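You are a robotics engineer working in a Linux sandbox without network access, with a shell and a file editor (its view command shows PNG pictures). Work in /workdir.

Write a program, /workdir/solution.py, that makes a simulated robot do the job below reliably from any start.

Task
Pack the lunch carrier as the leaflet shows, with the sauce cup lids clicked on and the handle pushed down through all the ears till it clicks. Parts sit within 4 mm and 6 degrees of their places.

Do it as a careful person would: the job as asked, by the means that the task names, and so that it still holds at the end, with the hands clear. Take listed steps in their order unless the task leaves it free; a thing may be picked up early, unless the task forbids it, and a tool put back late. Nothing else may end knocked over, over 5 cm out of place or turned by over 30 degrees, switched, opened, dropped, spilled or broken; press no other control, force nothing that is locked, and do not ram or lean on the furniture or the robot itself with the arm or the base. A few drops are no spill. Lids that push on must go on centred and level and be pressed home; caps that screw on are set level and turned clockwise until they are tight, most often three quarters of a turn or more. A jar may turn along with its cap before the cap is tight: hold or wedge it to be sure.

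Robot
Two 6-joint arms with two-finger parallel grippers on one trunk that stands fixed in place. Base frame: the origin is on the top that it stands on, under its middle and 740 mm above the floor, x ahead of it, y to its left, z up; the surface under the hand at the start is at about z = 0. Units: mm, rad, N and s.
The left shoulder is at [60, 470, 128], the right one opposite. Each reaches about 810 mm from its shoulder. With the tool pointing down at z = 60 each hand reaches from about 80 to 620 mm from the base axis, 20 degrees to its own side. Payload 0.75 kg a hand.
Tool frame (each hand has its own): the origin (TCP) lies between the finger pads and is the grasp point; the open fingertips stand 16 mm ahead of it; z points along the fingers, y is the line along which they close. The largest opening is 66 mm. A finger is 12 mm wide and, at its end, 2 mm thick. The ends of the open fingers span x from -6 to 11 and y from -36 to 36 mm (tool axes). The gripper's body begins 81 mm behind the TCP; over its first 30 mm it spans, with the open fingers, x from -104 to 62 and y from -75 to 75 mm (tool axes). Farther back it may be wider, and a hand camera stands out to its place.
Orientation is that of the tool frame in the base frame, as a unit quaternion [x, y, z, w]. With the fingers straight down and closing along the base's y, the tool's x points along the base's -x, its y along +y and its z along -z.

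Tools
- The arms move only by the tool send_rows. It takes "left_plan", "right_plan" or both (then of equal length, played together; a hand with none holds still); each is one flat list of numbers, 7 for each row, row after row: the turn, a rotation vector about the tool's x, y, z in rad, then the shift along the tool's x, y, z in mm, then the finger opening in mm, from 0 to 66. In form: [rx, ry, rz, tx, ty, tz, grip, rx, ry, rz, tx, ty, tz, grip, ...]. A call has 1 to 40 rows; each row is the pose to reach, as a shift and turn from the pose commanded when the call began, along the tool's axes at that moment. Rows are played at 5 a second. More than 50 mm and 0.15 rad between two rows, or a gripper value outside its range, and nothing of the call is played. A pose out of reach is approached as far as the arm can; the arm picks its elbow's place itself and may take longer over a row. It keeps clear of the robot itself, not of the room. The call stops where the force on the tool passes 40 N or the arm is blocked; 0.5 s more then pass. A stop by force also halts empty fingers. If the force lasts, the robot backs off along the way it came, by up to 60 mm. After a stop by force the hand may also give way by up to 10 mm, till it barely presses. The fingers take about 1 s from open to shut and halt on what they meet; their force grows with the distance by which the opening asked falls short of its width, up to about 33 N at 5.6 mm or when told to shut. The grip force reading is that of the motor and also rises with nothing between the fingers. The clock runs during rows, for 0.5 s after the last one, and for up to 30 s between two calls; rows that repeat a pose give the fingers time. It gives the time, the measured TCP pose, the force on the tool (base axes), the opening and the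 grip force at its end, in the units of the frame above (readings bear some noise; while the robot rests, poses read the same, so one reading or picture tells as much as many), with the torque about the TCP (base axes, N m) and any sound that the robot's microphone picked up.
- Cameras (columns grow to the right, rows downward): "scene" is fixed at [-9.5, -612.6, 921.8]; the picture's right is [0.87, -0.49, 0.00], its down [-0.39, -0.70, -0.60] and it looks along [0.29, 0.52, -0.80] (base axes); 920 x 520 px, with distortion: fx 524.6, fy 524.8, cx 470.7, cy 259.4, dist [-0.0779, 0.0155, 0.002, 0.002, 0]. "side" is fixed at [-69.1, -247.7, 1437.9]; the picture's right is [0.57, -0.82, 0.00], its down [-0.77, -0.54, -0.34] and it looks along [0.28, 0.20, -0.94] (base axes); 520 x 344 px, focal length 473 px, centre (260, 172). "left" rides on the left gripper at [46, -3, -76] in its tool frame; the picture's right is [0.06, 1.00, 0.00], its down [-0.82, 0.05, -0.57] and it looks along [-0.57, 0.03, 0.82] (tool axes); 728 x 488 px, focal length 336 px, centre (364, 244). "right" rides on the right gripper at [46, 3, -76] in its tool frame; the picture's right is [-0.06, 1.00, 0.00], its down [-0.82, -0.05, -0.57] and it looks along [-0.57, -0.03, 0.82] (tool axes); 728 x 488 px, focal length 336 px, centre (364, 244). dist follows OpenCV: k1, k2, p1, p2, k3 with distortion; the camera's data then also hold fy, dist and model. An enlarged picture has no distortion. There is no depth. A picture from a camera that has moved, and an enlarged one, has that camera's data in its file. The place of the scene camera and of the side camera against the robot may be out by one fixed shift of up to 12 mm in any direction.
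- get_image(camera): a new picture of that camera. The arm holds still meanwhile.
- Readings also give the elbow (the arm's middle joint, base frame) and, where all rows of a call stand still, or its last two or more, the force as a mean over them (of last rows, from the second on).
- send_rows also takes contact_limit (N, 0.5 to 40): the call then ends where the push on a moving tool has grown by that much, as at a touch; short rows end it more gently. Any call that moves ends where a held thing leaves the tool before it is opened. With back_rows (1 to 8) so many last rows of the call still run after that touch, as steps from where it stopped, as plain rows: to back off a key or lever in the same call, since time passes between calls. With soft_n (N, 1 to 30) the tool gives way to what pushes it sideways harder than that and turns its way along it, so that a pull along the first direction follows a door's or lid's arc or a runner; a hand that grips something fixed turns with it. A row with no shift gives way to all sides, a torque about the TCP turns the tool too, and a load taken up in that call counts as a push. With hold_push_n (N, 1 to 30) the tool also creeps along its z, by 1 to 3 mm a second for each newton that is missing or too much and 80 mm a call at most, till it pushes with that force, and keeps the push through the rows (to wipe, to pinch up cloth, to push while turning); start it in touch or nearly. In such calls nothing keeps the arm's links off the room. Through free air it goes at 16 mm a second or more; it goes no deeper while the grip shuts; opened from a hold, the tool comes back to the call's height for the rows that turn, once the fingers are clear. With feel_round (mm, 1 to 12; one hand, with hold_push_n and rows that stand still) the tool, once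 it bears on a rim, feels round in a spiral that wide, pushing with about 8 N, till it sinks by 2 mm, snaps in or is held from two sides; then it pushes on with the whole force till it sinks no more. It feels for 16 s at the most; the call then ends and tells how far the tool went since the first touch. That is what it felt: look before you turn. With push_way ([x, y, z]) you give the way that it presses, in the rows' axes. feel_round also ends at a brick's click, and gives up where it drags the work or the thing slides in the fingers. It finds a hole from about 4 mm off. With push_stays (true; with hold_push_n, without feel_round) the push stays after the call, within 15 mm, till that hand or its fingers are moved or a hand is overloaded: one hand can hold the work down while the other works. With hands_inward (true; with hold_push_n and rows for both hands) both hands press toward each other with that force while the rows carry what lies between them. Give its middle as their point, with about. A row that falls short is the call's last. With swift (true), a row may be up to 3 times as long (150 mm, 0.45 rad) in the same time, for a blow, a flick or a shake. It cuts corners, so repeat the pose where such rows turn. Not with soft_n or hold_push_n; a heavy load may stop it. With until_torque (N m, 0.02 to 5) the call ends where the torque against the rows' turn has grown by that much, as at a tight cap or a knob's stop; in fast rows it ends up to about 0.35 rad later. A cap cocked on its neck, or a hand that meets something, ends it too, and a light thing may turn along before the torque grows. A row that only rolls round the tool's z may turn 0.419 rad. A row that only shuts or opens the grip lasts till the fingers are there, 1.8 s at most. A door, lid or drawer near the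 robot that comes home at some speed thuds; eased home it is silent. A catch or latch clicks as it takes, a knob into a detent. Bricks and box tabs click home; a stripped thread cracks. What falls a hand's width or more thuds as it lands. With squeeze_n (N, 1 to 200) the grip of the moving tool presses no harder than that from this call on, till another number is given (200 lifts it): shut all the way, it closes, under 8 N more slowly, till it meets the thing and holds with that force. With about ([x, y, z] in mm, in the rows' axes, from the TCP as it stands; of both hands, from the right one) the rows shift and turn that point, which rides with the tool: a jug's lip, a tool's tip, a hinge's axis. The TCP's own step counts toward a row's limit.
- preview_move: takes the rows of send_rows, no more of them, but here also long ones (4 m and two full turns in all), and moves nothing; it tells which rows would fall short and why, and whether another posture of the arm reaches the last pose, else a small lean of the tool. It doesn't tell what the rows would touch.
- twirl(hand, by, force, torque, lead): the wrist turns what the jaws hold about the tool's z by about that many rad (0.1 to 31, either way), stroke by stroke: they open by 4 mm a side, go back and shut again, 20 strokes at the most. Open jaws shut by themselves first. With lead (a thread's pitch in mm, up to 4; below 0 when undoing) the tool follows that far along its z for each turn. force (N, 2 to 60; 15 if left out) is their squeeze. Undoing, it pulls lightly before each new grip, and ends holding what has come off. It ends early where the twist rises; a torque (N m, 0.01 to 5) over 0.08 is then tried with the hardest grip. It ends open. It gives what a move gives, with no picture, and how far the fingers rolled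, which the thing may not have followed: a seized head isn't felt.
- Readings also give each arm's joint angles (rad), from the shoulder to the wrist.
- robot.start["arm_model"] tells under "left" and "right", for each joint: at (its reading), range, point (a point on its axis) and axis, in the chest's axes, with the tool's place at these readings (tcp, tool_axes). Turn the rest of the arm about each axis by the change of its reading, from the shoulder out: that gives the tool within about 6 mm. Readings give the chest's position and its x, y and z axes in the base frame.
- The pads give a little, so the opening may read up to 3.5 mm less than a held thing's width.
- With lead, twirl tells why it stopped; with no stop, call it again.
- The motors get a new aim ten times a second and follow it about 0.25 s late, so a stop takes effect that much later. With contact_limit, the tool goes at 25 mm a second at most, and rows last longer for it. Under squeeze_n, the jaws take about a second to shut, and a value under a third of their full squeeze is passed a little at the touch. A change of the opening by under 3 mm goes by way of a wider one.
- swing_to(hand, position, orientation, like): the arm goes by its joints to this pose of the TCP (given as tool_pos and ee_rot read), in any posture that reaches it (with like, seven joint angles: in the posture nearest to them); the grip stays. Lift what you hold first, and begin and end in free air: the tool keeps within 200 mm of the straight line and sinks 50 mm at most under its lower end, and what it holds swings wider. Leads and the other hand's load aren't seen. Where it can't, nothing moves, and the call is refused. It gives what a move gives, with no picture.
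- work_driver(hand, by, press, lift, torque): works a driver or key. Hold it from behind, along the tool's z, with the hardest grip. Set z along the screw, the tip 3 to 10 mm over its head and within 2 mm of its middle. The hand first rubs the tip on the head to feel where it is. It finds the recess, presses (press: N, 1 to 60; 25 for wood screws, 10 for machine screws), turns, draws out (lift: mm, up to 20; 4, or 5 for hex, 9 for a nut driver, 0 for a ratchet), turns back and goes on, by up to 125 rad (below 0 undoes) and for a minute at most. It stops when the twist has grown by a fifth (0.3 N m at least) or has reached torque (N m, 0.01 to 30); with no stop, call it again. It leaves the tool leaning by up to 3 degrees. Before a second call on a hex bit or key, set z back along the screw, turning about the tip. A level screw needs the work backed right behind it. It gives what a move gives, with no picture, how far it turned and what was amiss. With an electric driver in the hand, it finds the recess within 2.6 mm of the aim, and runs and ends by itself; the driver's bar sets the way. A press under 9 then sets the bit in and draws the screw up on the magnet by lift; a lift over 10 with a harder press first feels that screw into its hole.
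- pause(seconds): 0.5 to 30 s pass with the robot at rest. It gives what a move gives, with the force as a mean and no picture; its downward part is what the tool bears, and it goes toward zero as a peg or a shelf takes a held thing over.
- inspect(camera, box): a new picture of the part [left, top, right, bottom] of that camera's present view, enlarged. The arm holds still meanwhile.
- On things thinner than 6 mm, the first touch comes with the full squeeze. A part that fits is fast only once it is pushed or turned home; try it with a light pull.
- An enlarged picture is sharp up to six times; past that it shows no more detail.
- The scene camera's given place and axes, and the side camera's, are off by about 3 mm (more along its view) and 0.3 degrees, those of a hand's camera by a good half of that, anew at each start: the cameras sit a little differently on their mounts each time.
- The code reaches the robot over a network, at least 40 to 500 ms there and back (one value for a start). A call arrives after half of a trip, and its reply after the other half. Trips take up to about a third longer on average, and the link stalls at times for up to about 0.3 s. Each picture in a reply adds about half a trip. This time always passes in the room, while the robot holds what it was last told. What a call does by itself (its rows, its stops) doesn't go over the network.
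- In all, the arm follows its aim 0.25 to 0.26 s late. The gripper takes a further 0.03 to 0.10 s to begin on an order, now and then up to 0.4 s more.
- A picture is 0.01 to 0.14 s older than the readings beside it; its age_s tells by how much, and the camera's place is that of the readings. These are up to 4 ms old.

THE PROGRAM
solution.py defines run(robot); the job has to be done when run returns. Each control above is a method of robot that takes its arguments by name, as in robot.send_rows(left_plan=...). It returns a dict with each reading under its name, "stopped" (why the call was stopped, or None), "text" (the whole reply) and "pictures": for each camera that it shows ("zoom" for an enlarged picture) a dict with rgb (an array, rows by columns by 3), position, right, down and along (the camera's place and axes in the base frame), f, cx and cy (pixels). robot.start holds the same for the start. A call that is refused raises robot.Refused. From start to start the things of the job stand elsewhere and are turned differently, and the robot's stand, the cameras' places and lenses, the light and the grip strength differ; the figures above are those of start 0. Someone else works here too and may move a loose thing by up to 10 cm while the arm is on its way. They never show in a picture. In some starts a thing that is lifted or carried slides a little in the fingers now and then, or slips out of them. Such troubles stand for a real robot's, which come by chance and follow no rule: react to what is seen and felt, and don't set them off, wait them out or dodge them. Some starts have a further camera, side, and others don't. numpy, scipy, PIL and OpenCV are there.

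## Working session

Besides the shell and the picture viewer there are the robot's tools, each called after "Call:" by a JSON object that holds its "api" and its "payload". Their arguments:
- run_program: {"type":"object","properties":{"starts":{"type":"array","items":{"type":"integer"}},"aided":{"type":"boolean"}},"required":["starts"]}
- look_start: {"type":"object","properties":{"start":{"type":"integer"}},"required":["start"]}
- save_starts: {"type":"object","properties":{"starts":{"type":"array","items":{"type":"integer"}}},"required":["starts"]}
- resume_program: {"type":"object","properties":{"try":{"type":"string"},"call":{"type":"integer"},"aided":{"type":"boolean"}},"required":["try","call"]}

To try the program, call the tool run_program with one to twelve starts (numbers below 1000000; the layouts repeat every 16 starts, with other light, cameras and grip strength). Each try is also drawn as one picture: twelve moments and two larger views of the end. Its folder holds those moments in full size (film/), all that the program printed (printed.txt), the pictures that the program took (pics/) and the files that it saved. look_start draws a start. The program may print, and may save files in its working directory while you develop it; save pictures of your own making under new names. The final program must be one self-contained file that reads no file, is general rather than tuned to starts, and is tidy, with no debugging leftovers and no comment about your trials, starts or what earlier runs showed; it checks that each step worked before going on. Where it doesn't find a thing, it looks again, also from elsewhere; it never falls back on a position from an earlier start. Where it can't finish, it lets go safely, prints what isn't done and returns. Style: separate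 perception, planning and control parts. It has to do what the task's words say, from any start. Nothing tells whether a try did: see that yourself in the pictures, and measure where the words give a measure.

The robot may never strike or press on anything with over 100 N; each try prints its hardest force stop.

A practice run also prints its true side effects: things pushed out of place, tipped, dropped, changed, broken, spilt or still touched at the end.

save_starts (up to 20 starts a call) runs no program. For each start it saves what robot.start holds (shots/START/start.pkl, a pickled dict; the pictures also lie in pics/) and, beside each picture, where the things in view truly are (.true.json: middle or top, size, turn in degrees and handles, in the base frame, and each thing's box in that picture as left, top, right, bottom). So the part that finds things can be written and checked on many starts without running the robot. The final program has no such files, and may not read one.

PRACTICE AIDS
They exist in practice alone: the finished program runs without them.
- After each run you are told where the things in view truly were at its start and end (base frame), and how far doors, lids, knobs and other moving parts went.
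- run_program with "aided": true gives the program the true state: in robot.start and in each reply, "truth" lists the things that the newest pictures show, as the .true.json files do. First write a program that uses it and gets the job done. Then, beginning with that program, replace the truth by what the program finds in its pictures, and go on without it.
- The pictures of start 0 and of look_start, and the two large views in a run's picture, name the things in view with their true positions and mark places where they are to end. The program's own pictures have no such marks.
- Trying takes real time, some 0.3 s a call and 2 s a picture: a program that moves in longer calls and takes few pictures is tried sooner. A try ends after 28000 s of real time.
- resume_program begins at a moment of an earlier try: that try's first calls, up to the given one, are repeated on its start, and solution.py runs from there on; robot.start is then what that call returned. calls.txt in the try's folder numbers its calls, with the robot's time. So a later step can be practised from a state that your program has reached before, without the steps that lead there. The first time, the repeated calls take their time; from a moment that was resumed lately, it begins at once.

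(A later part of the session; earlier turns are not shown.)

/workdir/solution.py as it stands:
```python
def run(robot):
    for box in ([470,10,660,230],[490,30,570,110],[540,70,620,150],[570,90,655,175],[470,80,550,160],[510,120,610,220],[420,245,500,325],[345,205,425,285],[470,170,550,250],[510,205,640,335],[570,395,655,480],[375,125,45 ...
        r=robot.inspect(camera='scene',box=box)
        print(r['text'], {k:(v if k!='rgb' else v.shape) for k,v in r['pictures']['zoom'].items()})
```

Call:
{"api": "run_program", "payload": {"starts": [0], "aided": true}}

```text
start 0: the program ran to its end; ended at 7 s after 12 calls; force stops 0; side effects: none; picture: runs/002_start0/film.png
truly, at the start (base frame, mm): teal tin middle [260.0, -72.0, 26.0], turned -88.0 degrees; cream tin middle [165.0, 95.0, 26.0], turned -6.0 degrees; yellow tin middle [456.0, 54.0, 26.0], turned 3.0 degrees; tin lid middle [348.0, -469.0, 17.0], turned 148.0 degrees; sauce cup middle [366.0, 218.0, 16.0], turned -105.0 degrees; spring roll middle [118.0, -153.0, 13.0], turned -95.0 degrees; sauce cup middle [269.0, 288.0, 16.0], turned -45.0 degrees; spring roll middle [353.0, -212.0, 13.0], turned -100.0 degrees; sauce cup lid middle [400.0, 394.0, 6.0], turned 11.0 degrees; sauce cup lid middle [497.0, 193.0, 6.0], turned 117.0 degrees; carrier handle middle [446.0, -195.0, 107.0], turned -82.0 degrees; square dish middle [257.0, -245.0, 4.0], turned -90.0 degrees; leaflet middle [665.0, 182.0, 133.0], turned -87.0 degrees; handle holder middle [449.0, -195.0, 25.0], turned -82.0 degrees
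truly, at the end (base frame, mm): teal tin middle [260.0, -72.0, 26.0], turned -88.0 degrees; cream tin middle [165.0, 95.0, 26.0], turned -6.0 degrees; yellow tin middle [456.0, 54.0, 26.0], turned 3.0 degrees; tin lid middle [348.0, -469.0, 17.0], turned 148.0 degrees; sauce cup middle [366.0, 218.0, 16.0], turned -105.0 degrees; spring roll middle [118.0, -153.0, 13.0], turned -95.0 degrees; sauce cup middle [269.0, 288.0, 16.0], turned -45.0 degrees; spring roll middle [353.0, -212.0, 13.0], turned -100.0 degrees; sauce cup lid middle [400.0, 394.0, 6.0], turned 11.0 degrees; sauce cup lid middle [497.0, 193.0, 6.0], turned 117.0 degrees; carrier handle middle [446.0, -195.0, 107.0], turned -82.0 degrees; square dish middle [257.0, -245.0, 4.0], turned -90.0 degrees; leaflet middle [665.0, 182.0, 133.0], turned -87.0 degrees; handle holder middle [449.0, -195.0, 25.0], turned -82.0 degrees
': 3095.3, 'cx': -386.6, 'cy': 1018.0, 'age_s': 0.065, 'rgb': (518, 920, 3)}
6.33 times; it has an f, cx and cy of its own {'position': array([  -9.5, -612.6,  921.8]), 'right': array([ 0.872 , -0.4894,  0.    ]), 'down': array([-0.3933, -0.7008, -0.5951]), 'along': array([ 0.2912,  0.5189, -0.8037]), 'f': 3318.1, 'cx': 209.3, 'cy': 1148.3, 'age_s': 0.053, 'rgb': (518, 920, 3)}
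5.09 times; it has an f, cx and cy of its own {'position': array([  -9.5, -612.6,  921.8]), 'right': array([ 0.872 , -0.4894,  0.    ]), 'down': array([-0.3933, -0.7008, -0.5951]), 'along': array([ 0.2912,  0.5189, -0.8037]), 'f': 2671.4, 'cx': 1.5, 'cy': 718.2, 'age_s': 0.06, 'rgb': (518, 920, 3)}
6.46 times; it has an f, cx and cy of its own {'position': array([  -9.5, -612.6,  921.8]), 'right': array([ 0.872 , -0.4894,  0.    ]), 'down': array([-0.3933, -0.7008, -0.5951]), 'along': array([ 0.2912,  0.5189, -0.8037]), 'f': 3388.3, 'cx': 529.6, 'cy': 93.3, 'age_s': 0.068, 'rgb': (518, 920, 3)}
6.43 times; it has an f, cx and cy of its own {'position': array([  -9.5, -612.6,  921.8]), 'right': array([ 0.872 , -0.4894,  0.    ]), 'down': array([-0.3933, -0.7008, -0.5951]), 'along': array([ 0.2912,  0.5189, -0.8037]), 'f': 3373.2, 'cx': 1014.1, 'cy': 352.2, 'age_s': 0.095, 'rgb': (518, 920, 3)}
6.44 times; it has an f, cx and cy of its own {'position': array([  -9.5, -612.6,  921.8]), 'right': array([ 0.872 , -0.4894,  0.    ]), 'down': array([-0.3933, -0.7008, -0.5951]), 'along': array([ 0.2912,  0.5189, -0.8037]), 'f': 3376.9, 'cx': 206.0, 'cy': 577.7, 'age_s': 0.083, 'rgb': (518, 920, 3)}
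3.95 times; it has an f, cx and cy of its own {'position': array([  -9.5, -612.6,  921.8]), 'right': array([ 0.872 , -0.4894,  0.    ]), 'down': array([-0.3933, -0.7008, -0.5951]), 'along': array([ 0.2912,  0.5189, -0.8037]), 'f': 2072.6, 'cx': 45.5, 'cy': 217.0, 'age_s': 0.074, 'rgb': (518, 920, 3)}
5.86 times; it has an f, cx and cy of its own {'position': array([  -9.5, -612.6,  921.8]), 'right': array([ 0.872 , -0.4894,  0.    ]), 'down': array([-0.3933, -0.7008, -0.5951]), 'along': array([ 0.2912,  0.5189, -0.8037]), 'f': 3073.4, 'cx': -381.9, 'cy': -798.3, 'age_s': 0.055, 'rgb': (518, 920, 3)}
6.37 times; it has an f, cx and cy of its own {'position': array([  -9.5, -612.6,  921.8]), 'right': array([ 0.872 , -0.4894,  0.    ]), 'down': array([-0.3933, -0.7008, -0.5951]), 'along': array([ 0.2912,  0.5189, -0.8037]), 'f': 3339.9, 'cx': 817.8, 'cy': 863.9, 'age_s': 0.073, 'rgb': (518, 920, 3)}
```

```bash
cd /workdir; ls -R runs | head -60; cat runs/002_start0/calls.txt
```

```text
runs:
002_start0

runs/002_start0:
calls.txt
film
film.png
pics
printed.txt
solution.py

runs/002_start0/film:
00_0s.png
01_0s.png
02_0s.png
03_5s.png
04_5s.png
05_5s.png
06_5s.png
07_5s.png
08_5s.png
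09_7s.png
10_7s.png
11_7s.png

runs/002_start0/pics:
000_left.json
000_left.png
000_right.json
000_right.png
000_scene.json
000_scene.png
000_side.json
000_side.png
001_zoom.json
001_zoom.png
002_zoom.json
002_zoom.png
003_zoom.json
003_zoom.png
004_zoom.json
004_zoom.png
005_zoom.json
005_zoom.png
006_zoom.json
006_zoom.png
007_zoom.json
007_zoom.png
008_zoom.json
008_zoom.png
009_zoom.json
009_zoom.png
010_zoom.json
010_zoom.png
012_zoom.json
012_zoom.png
013_zoom.json
013_zoom.png
1 0.2 s inspect
2 0.7 s inspect
3 1.3 s inspect
4 1.9 s inspect
5 2.4 s inspect
6 2.9 s inspect
7 3.5 s inspect
8 4.0 s inspect
9 4.6 s inspect
10 5.2 s inspect
11 5.7 s inspect
12 6.3 s inspect
```

View /workdir/runs/002_start0/film.png

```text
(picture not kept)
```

```bash
cd /workdir; cat > dev/tile.py <<'E'
import sys,cv2,numpy as np
out=sys.argv[1]; cols=int(sys.argv[2]); w=int(sys.argv[3]); fs=sys.argv[4:]
ims=[]
for f in fs:
    im=cv2.imread(f); 
    im=cv2.resize(im,(w,int(round(w*im.shape[0]/im.shape[1]))),interpolation=cv2.INTER_AREA)
    cv2.putText(im,'/'.join(f.split('/')[-3:]).replace('pics/','')[:-4],(4,14),0,0.45,(0,255,255),1)
    ims.append(im)
h=max(i.shape[0] for i in ims)
ims=[np.pad(i,((0,h-i.shape[0]),(0,0),(0,0))) for i in ims]
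while len(ims)%cols: ims.append(ims[0]*0)
cv2.imwrite(out,np.vstack([np.hstack(ims[i:i+cols]) for i in range(0,len(ims),cols)]))
E
P=runs/002_start0/pics; python3 dev/tile.py view/a.png 2 800 $P/00[1-6]_zoom.png;  python3 dev/tile.py view/b.png 2 800 $P/00[7-9]_zoom.png $P/01*zoom.png
```

```text
(no output)
```

View /workdir/view/a.png

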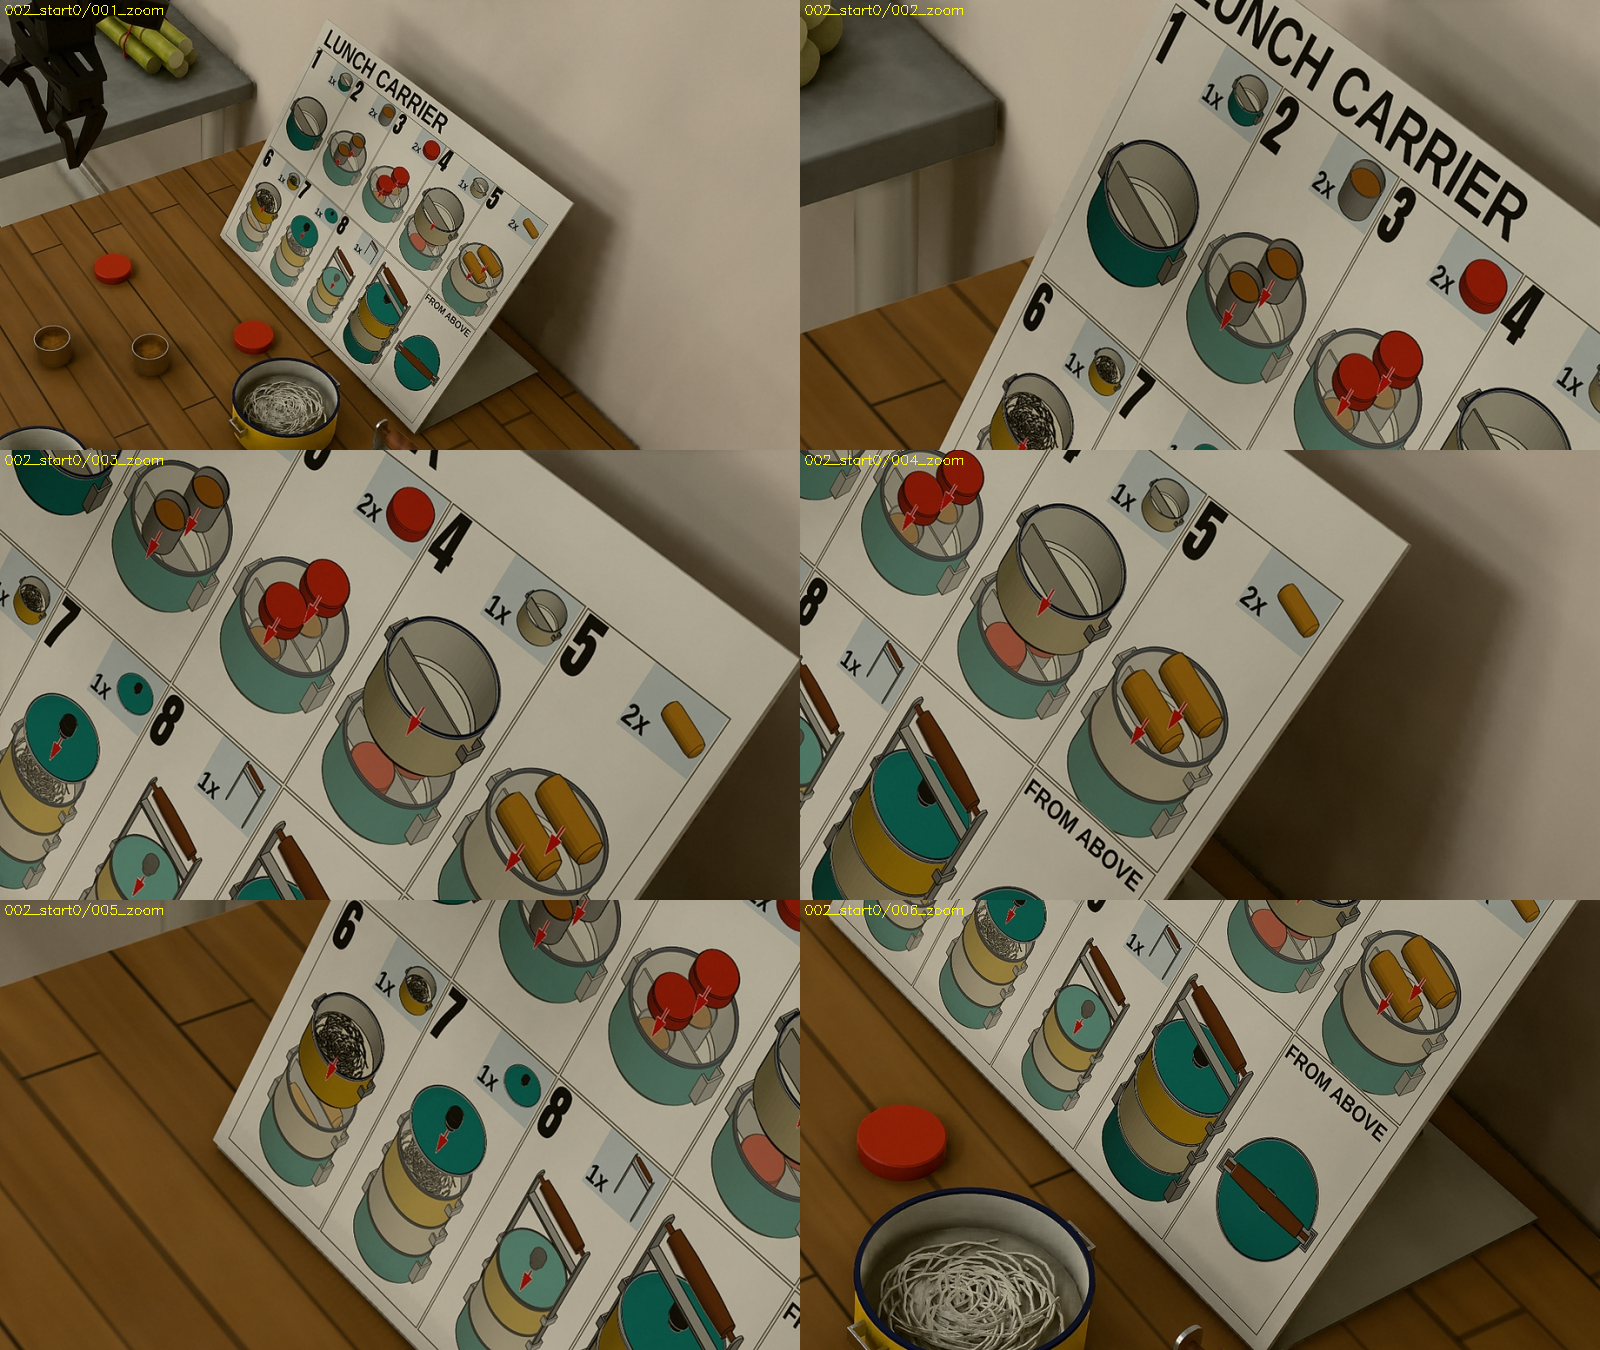

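View /workdir/view/b.png

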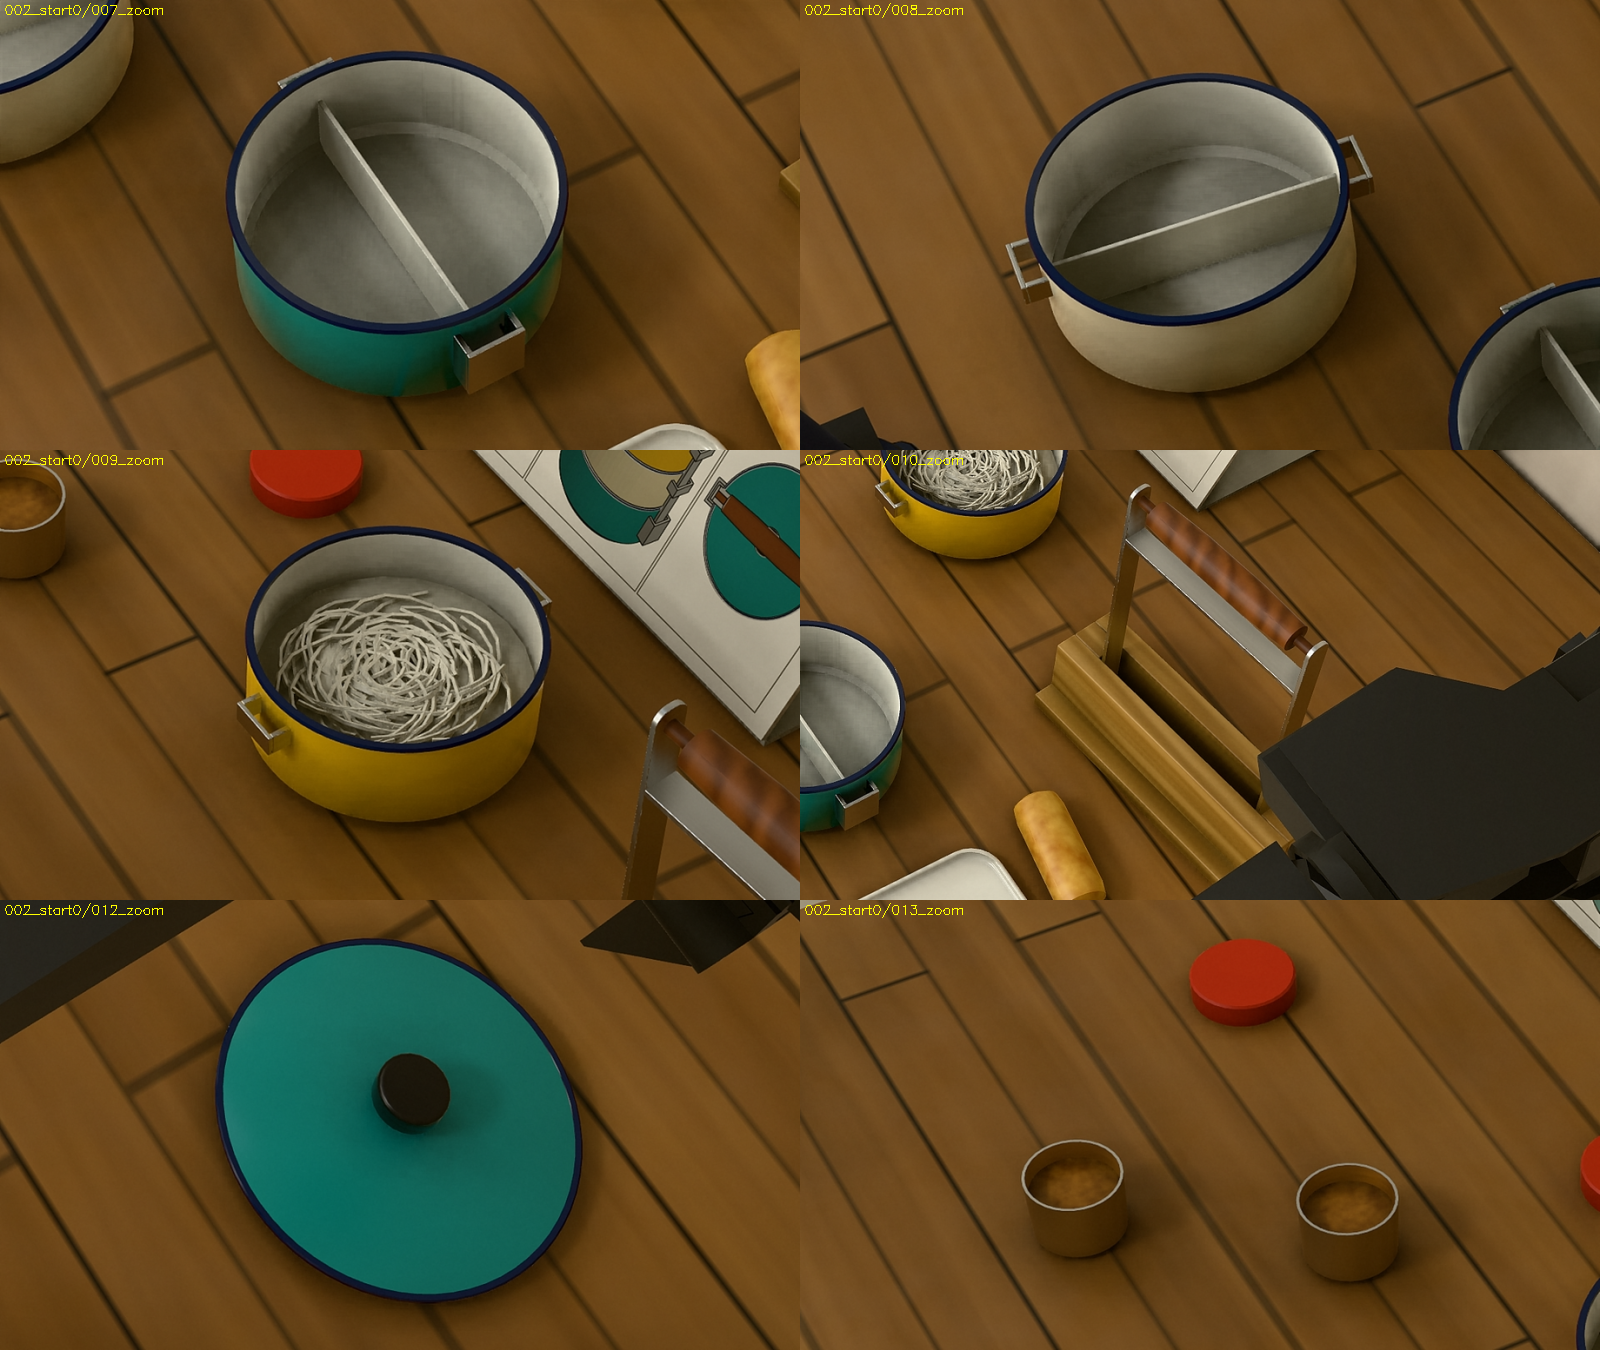

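View /workdir/view/m0.png

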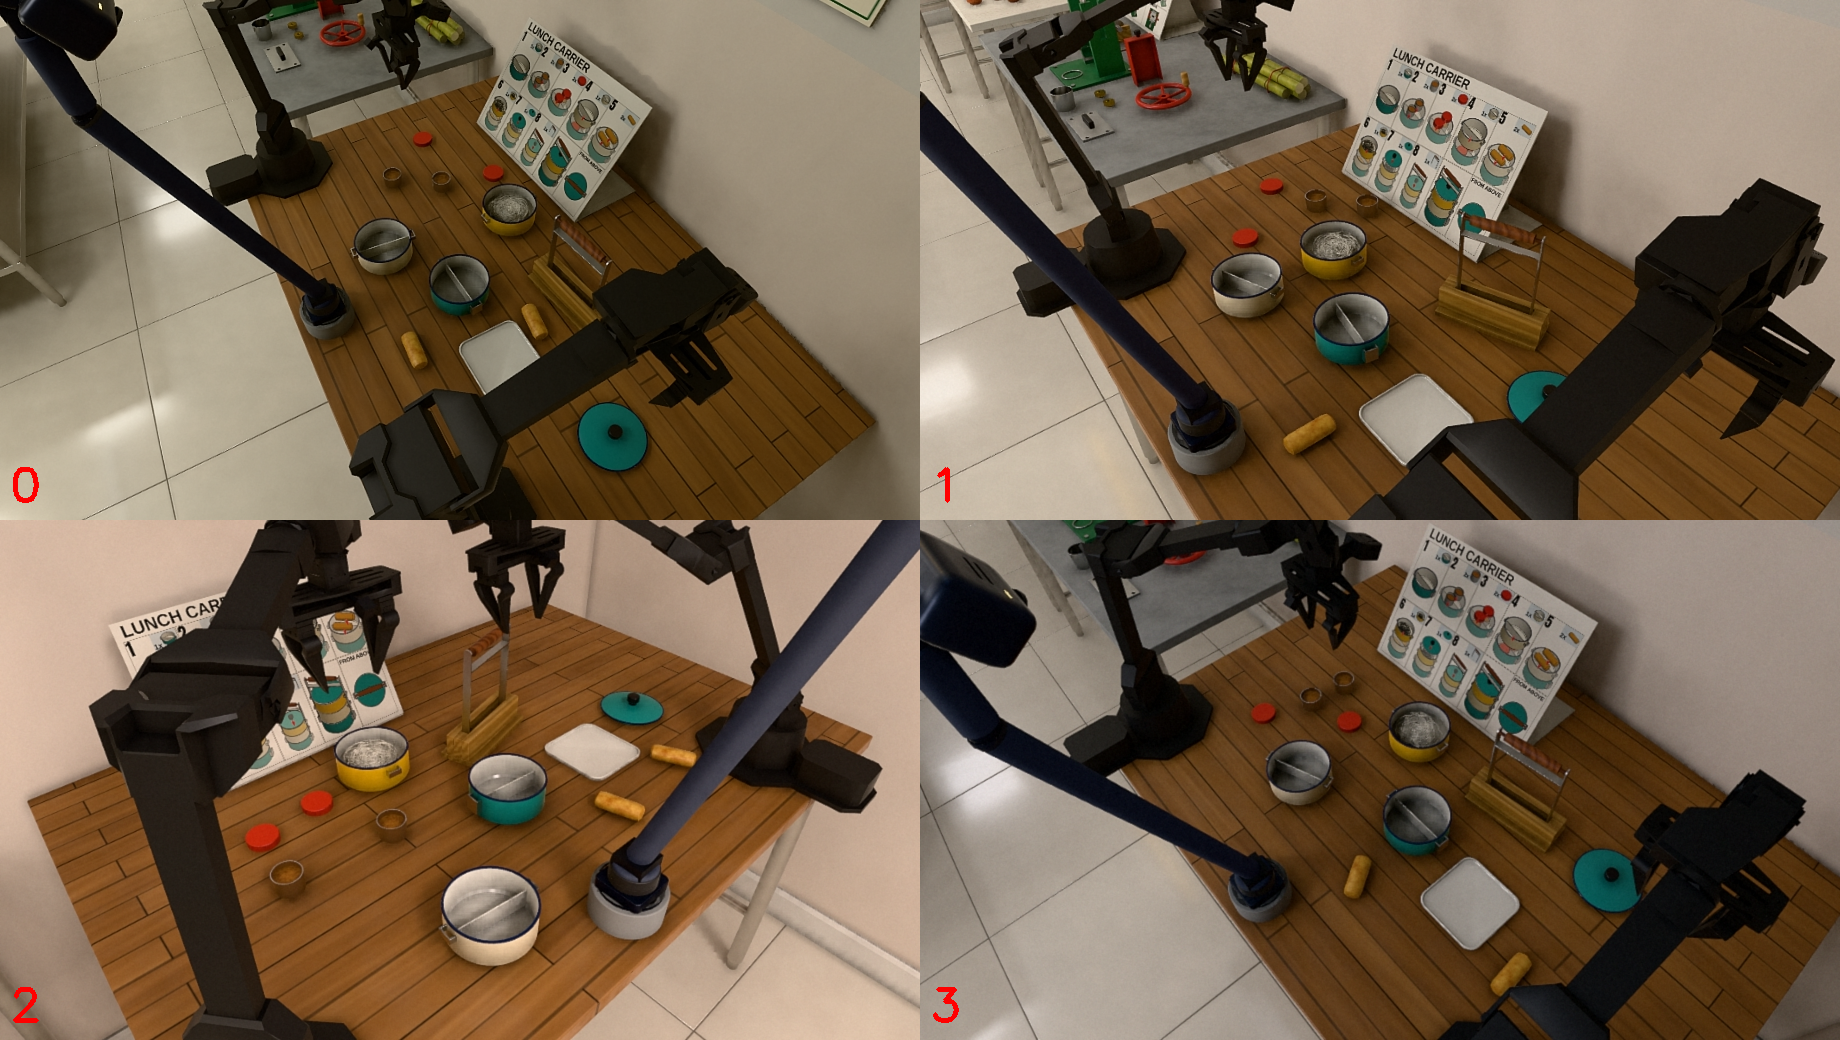

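View /workdir/view/m1.png

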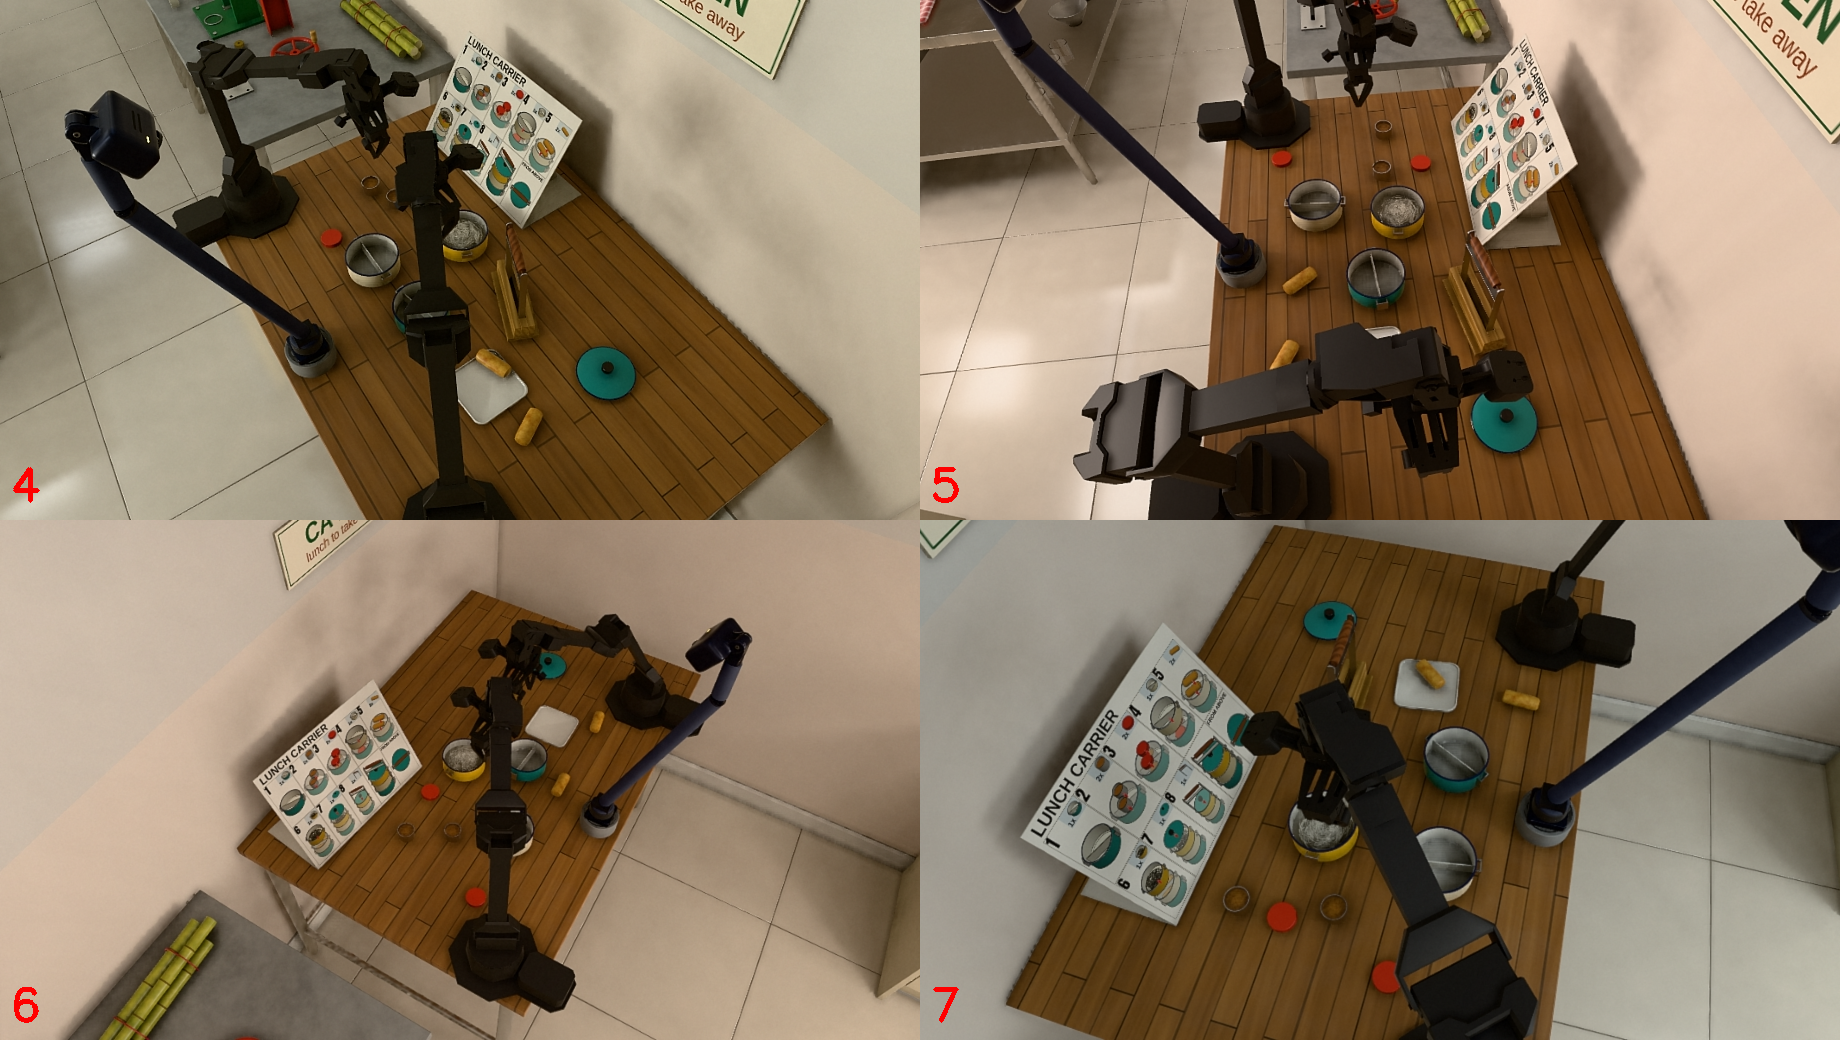

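View /workdir/view/m2.png

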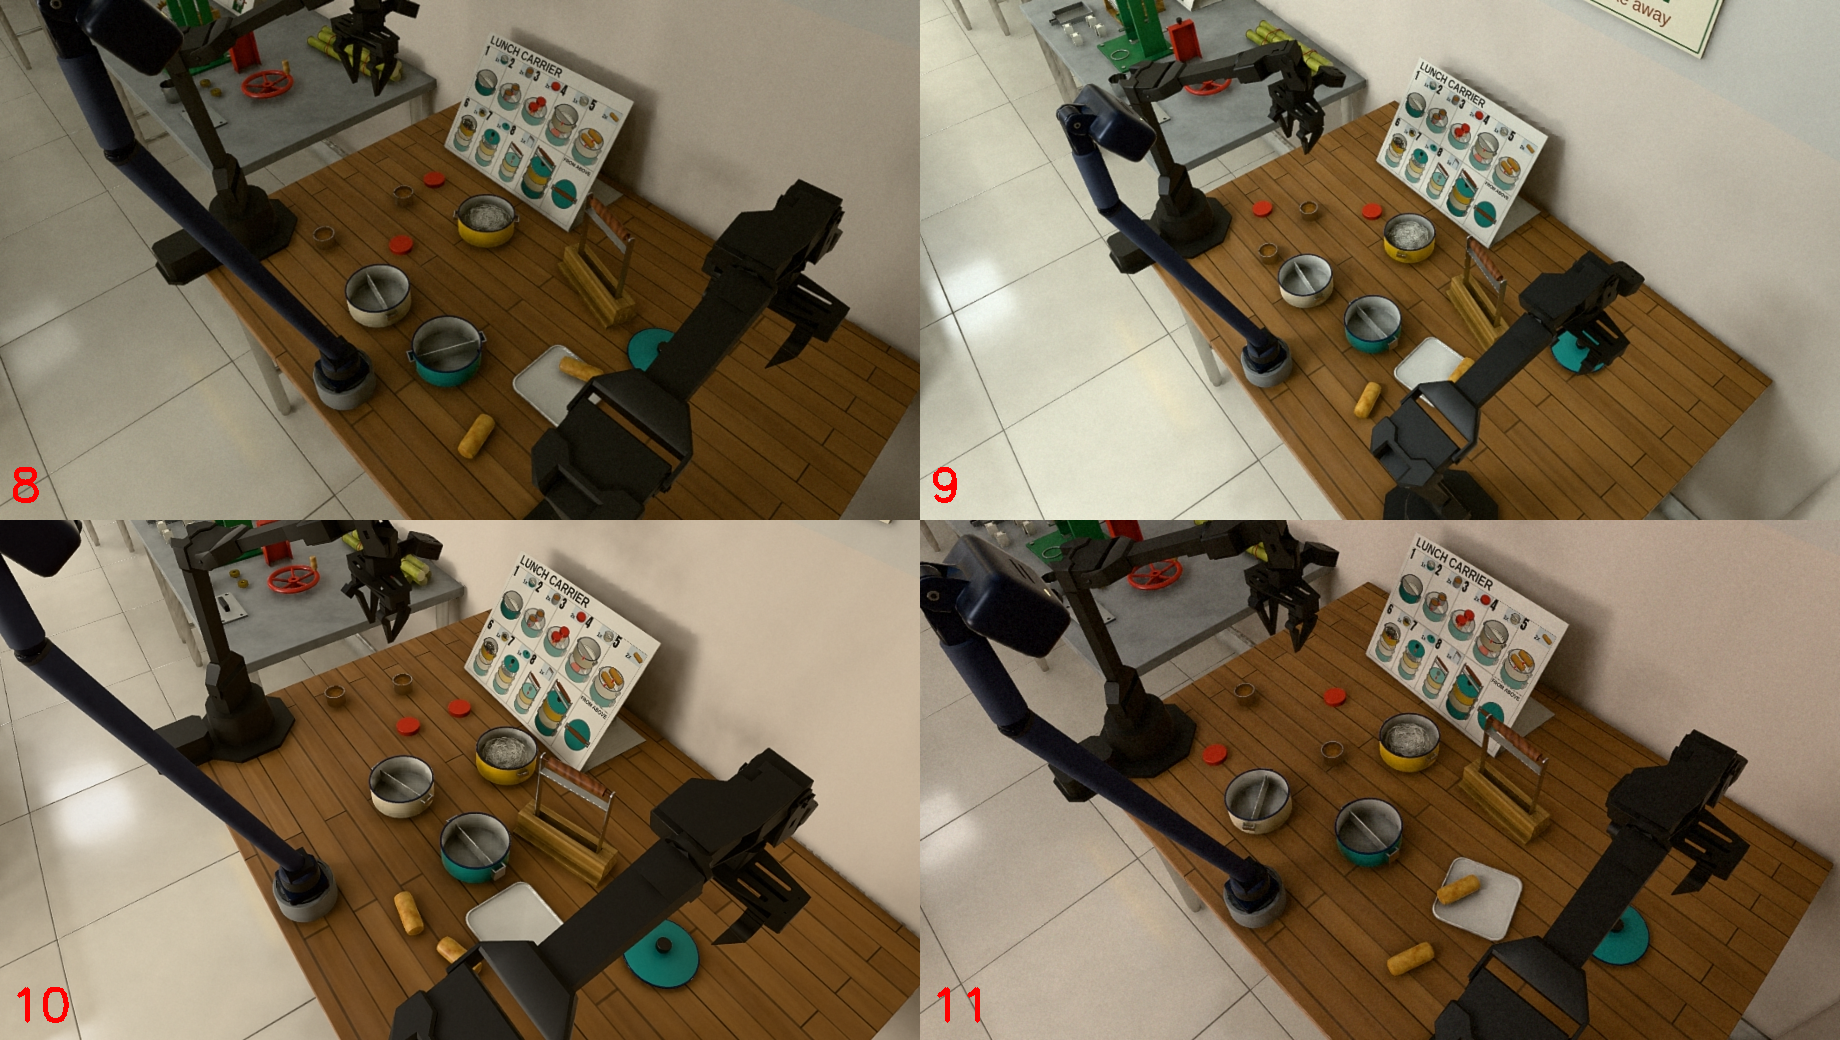

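View /workdir/view/m3.png

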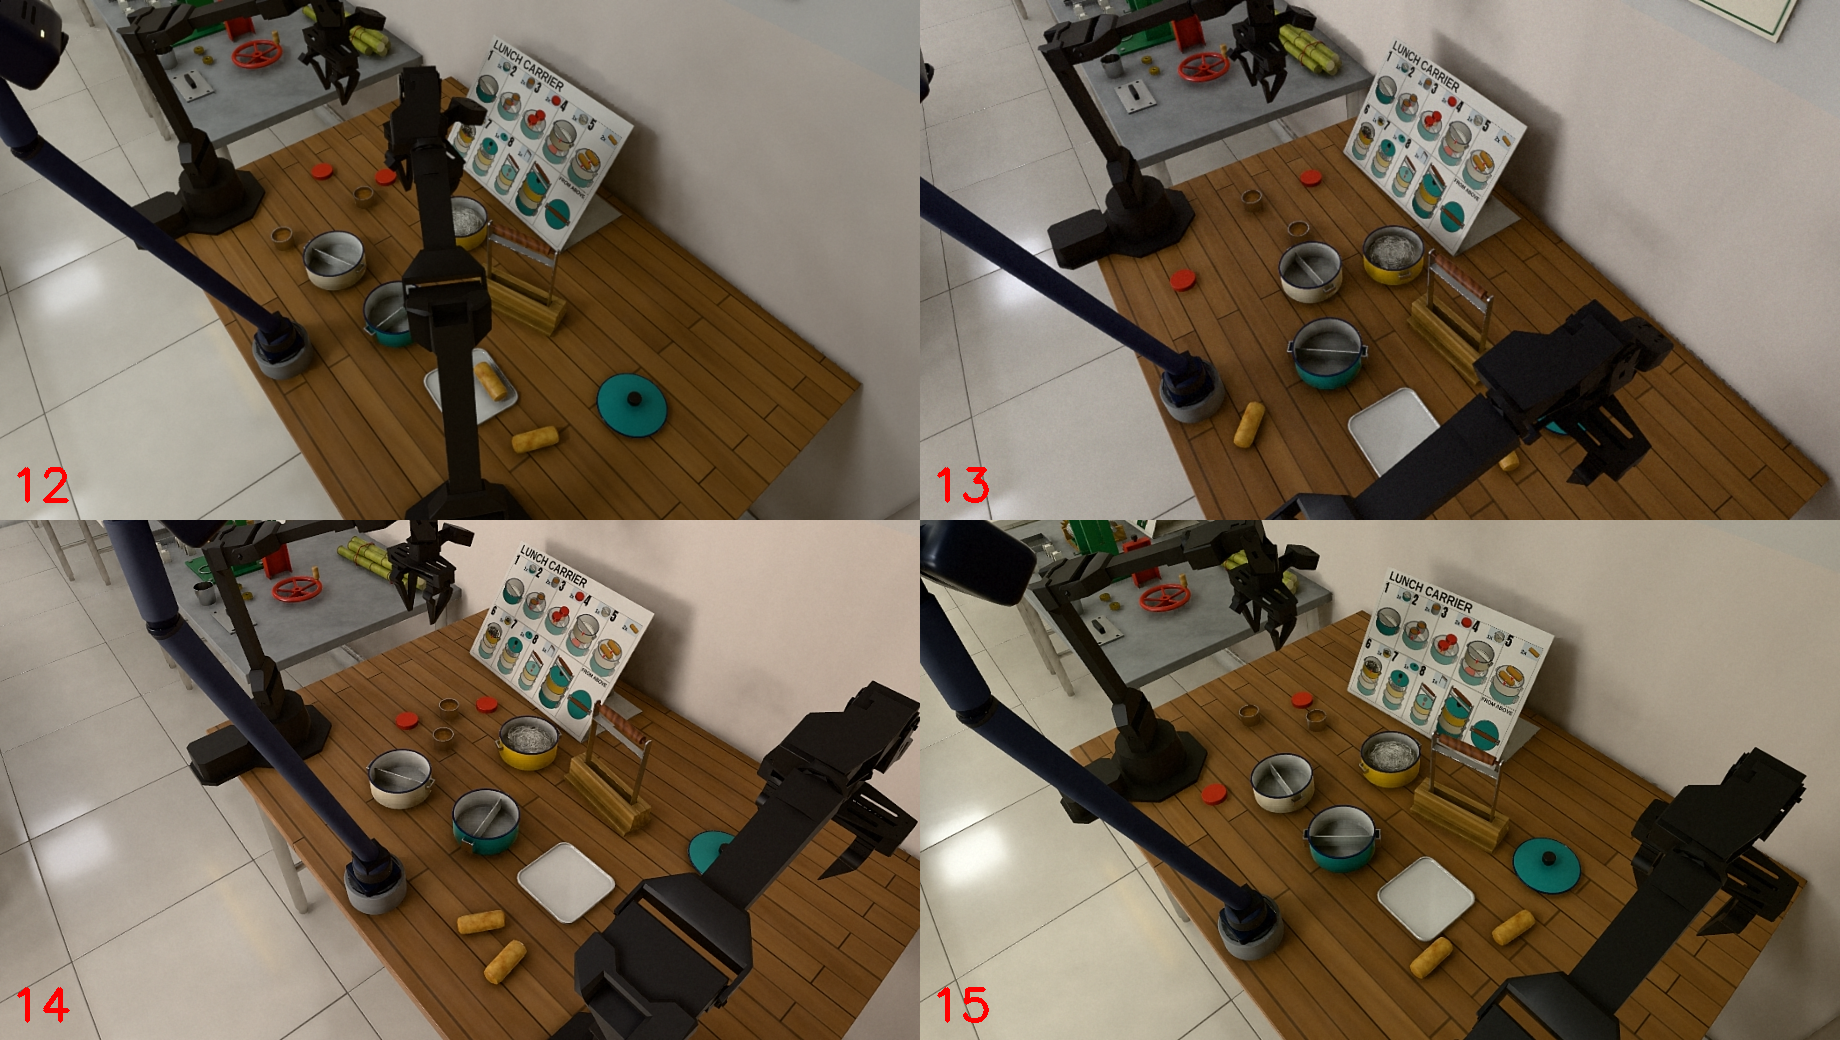

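```bash
cd /workdir; cat > dev/lib0.py <<'E'
import numpy as np, time, pickle, cv2
from scipy.spatial.transform import Rotation as Rot
SH={'left':np.array([60,470,128.]),'right':np.array([60,-470,128.])}
def rv(v): return Rot.from_rotvec(v).as_matrix()
def down(yaw,tilt=0,az=None):
    R=rv([0,0,yaw])@np.diag([-1.,1,-1])
    if az is None: az=yaw
    return rv(np.array([np.sin(az),-np.cos(az),0])*tilt)@R
def azim(side,p): return np.arctan2(p[1]-SH[side][1],p[0]-SH[side][0])
LOG=[]
class Arm:
    def __init__(s,robot,side):
        s.robot=robot; s.side=side; s.take(robot.start); s.cp=s.p.copy(); s.cR=s.R.copy(); s.g=66.
    def take(s,r):
        s.r=r; s.p=np.array(r[s.side+'_tool_pos']); s.R=Rot.from_quat(r[s.side+'_ee_rot']).as_matrix(); s.q=np.array(r[s.side+'_joint angles']); s.w=r[s.side+'_width']; s.F=np.array(r[s.side+'_wrist_force'])
    def show(s,tag=''):
        print(tag,s.side,'t',s.r['time'],'cmd',s.cp.round(1),'dp',(s.p-s.cp).round(1),'dR',np.degrees(Rot.from_matrix(s.R@s.cR.T).as_rotvec()).round(2),'F',s.F,'w',s.w,s.r[s.side+'_grip_force'],'stop',s.r['stopped'])
    def swing(s,p,R):
        r=s.robot.swing_to(hand=s.side,position=[float(x) for x in p],orientation=[float(x) for x in Rot.from_matrix(R).as_quat()])
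        s.take(r); s.cp=np.array(p,float); s.cR=R; return r
    def go(s,p=None,R=None,g=None,step=30,hold=1,**kw):
        p=s.cp if p is None else np.array(p,float); R=s.cR if R is None else R
        if g is not None: s.g=g
        d=s.cR.T@(p-s.cp); w=Rot.from_matrix(s.cR.T@R).as_rotvec()
        n=int(max(1,np.ceil(np.linalg.norm(d)/step),np.ceil(np.linalg.norm(w)/0.13)))
        n=min(n,40-hold)
        rows=[]
        for i in list(range(1,n+1))+[n]*hold: rows+=list(w*i/n)+list(d*i/n)+[s.g]
        r=s.robot.send_rows(**{s.side+'_plan':[float(x) for x in rows]},**kw)
        s.take(r); s.cp=p; s.cR=R; return r
def snap(robot,cam,tag,arm=None,box=None):
    r=robot.get_image(camera=cam) if box is None else robot.inspect(camera=cam,box=[int(b) for b in box])
    pic=dict(r['pictures'][cam if box is None else 'zoom'])
    e=dict(tag=tag,cam=cam,pic=pic,box=box,truth=r.get('truth'))
    if arm: e.update(side=arm.side,p=arm.p,R=arm.R,q=arm.q,cp=arm.cp,cR=arm.cR,w=arm.w,F=arm.F)
    e['reply']={k:v for k,v in r.items() if k not in('pictures','truth')}
    LOG.append(e); return r
def proj(pic,P):
    d=np.array(P,float)-pic['position']; z=d@pic['along']; x=d@pic['right']/z; y=d@pic['down']/z
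    if 'dist' in pic:
        k1,k2,p1,p2,k3=pic['dist']; r2=x*x+y*y; k=1+k1*r2+k2*r2*r2+k3*r2**3
        x,y=x*k+2*p1*x*y+p2*(r2+2*x*x),y*k+p1*(r2+2*y*y)+2*p2*x*y
    return np.stack([pic['cx']+pic['f']*x,pic['cy']+pic.get('fy',pic['f'])*y],-1)
def zoomat(robot,cam,P,tag,k=6,arm=None):
    pic=robot.start['pictures'][cam]; h,w=pic['rgb'].shape[:2]; u,v=proj(pic,P); a=w/k/2; b=h/k/2
    u=np.clip(u,a,w-a); v=np.clip(v,b,h-b)
    return snap(robot,cam,tag,arm,[u-a,v-b,u+a,v+b])
def dump(robot):
    pickle.dump(dict(log=LOG,start=dict(robot.start)),open('log.pkl','wb'))
E
cat > dev/e1.py <<'E'
def run(robot):
    L=Arm(robot,'left'); R=Arm(robot,'right')
    t=time.time()
    r=L.swing([250,560,330],down(0.4)); print(r['text'],list(r),time.time()-t); L.show()
    r=R.swing([200,-620,300],down(-0.8)); R.show()
    t=time.time(); r=L.go([250,600,330]); print(r['text'],list(r),list(r['pictures']),time.time()-t); L.show()
    t=time.time(); r=snap(robot,'scene','scene'); print(r['text'],list(r),time.time()-t)
    for x in (150,330,520):
        for y in (-450,-230,0,300):
            zoomat(robot,'scene',[x,y,0],'map',3)
    for x in (170,450):
        for y in (-400,-50,300):
            zoomat(robot,'side',[x,y,0],'map',2.2)
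    rng=np.random.default_rng(0)
    for A,sg in ((L,1),(R,-1)):
        for i in range(16):
            p=np.array([rng.uniform(230,340),sg*rng.uniform(50,400),rng.uniform(120,260)])
            if sg<0 and p[1]>-380: p[0]=rng.uniform(180,260)
            az=azim(A.side,p)
            A.go(p,down(rng.uniform(-1.3,1.3)-sg*0.6,rng.uniform(0,0.35),az)); A.show('rand')
            r=snap(robot,A.side,'rand',A)
            if i==0: print(r['text'],list(r))
        p=np.array([240,sg*60.,130]); R0=down(azim(A.side,p))
        A.go(p,R0); snap(robot,A.side,'step',A)
        for ax in range(3):
            for d in (2,4,6,4,2,0):
                A.go(p+np.eye(3)[ax]*d); A.show('step'); snap(robot,A.side,'step',A)
        for d in (1,2,3,2,1,0):
            A.go(p,rv([0,0,np.radians(d)])@R0); A.show('step'); snap(robot,A.side,'step',A)
        A.go([250,sg*500,300],down(0))
    dump(robot)
E
cat dev/lib0.py dev/e1.py > solution.py
```

```text
(no output)
```

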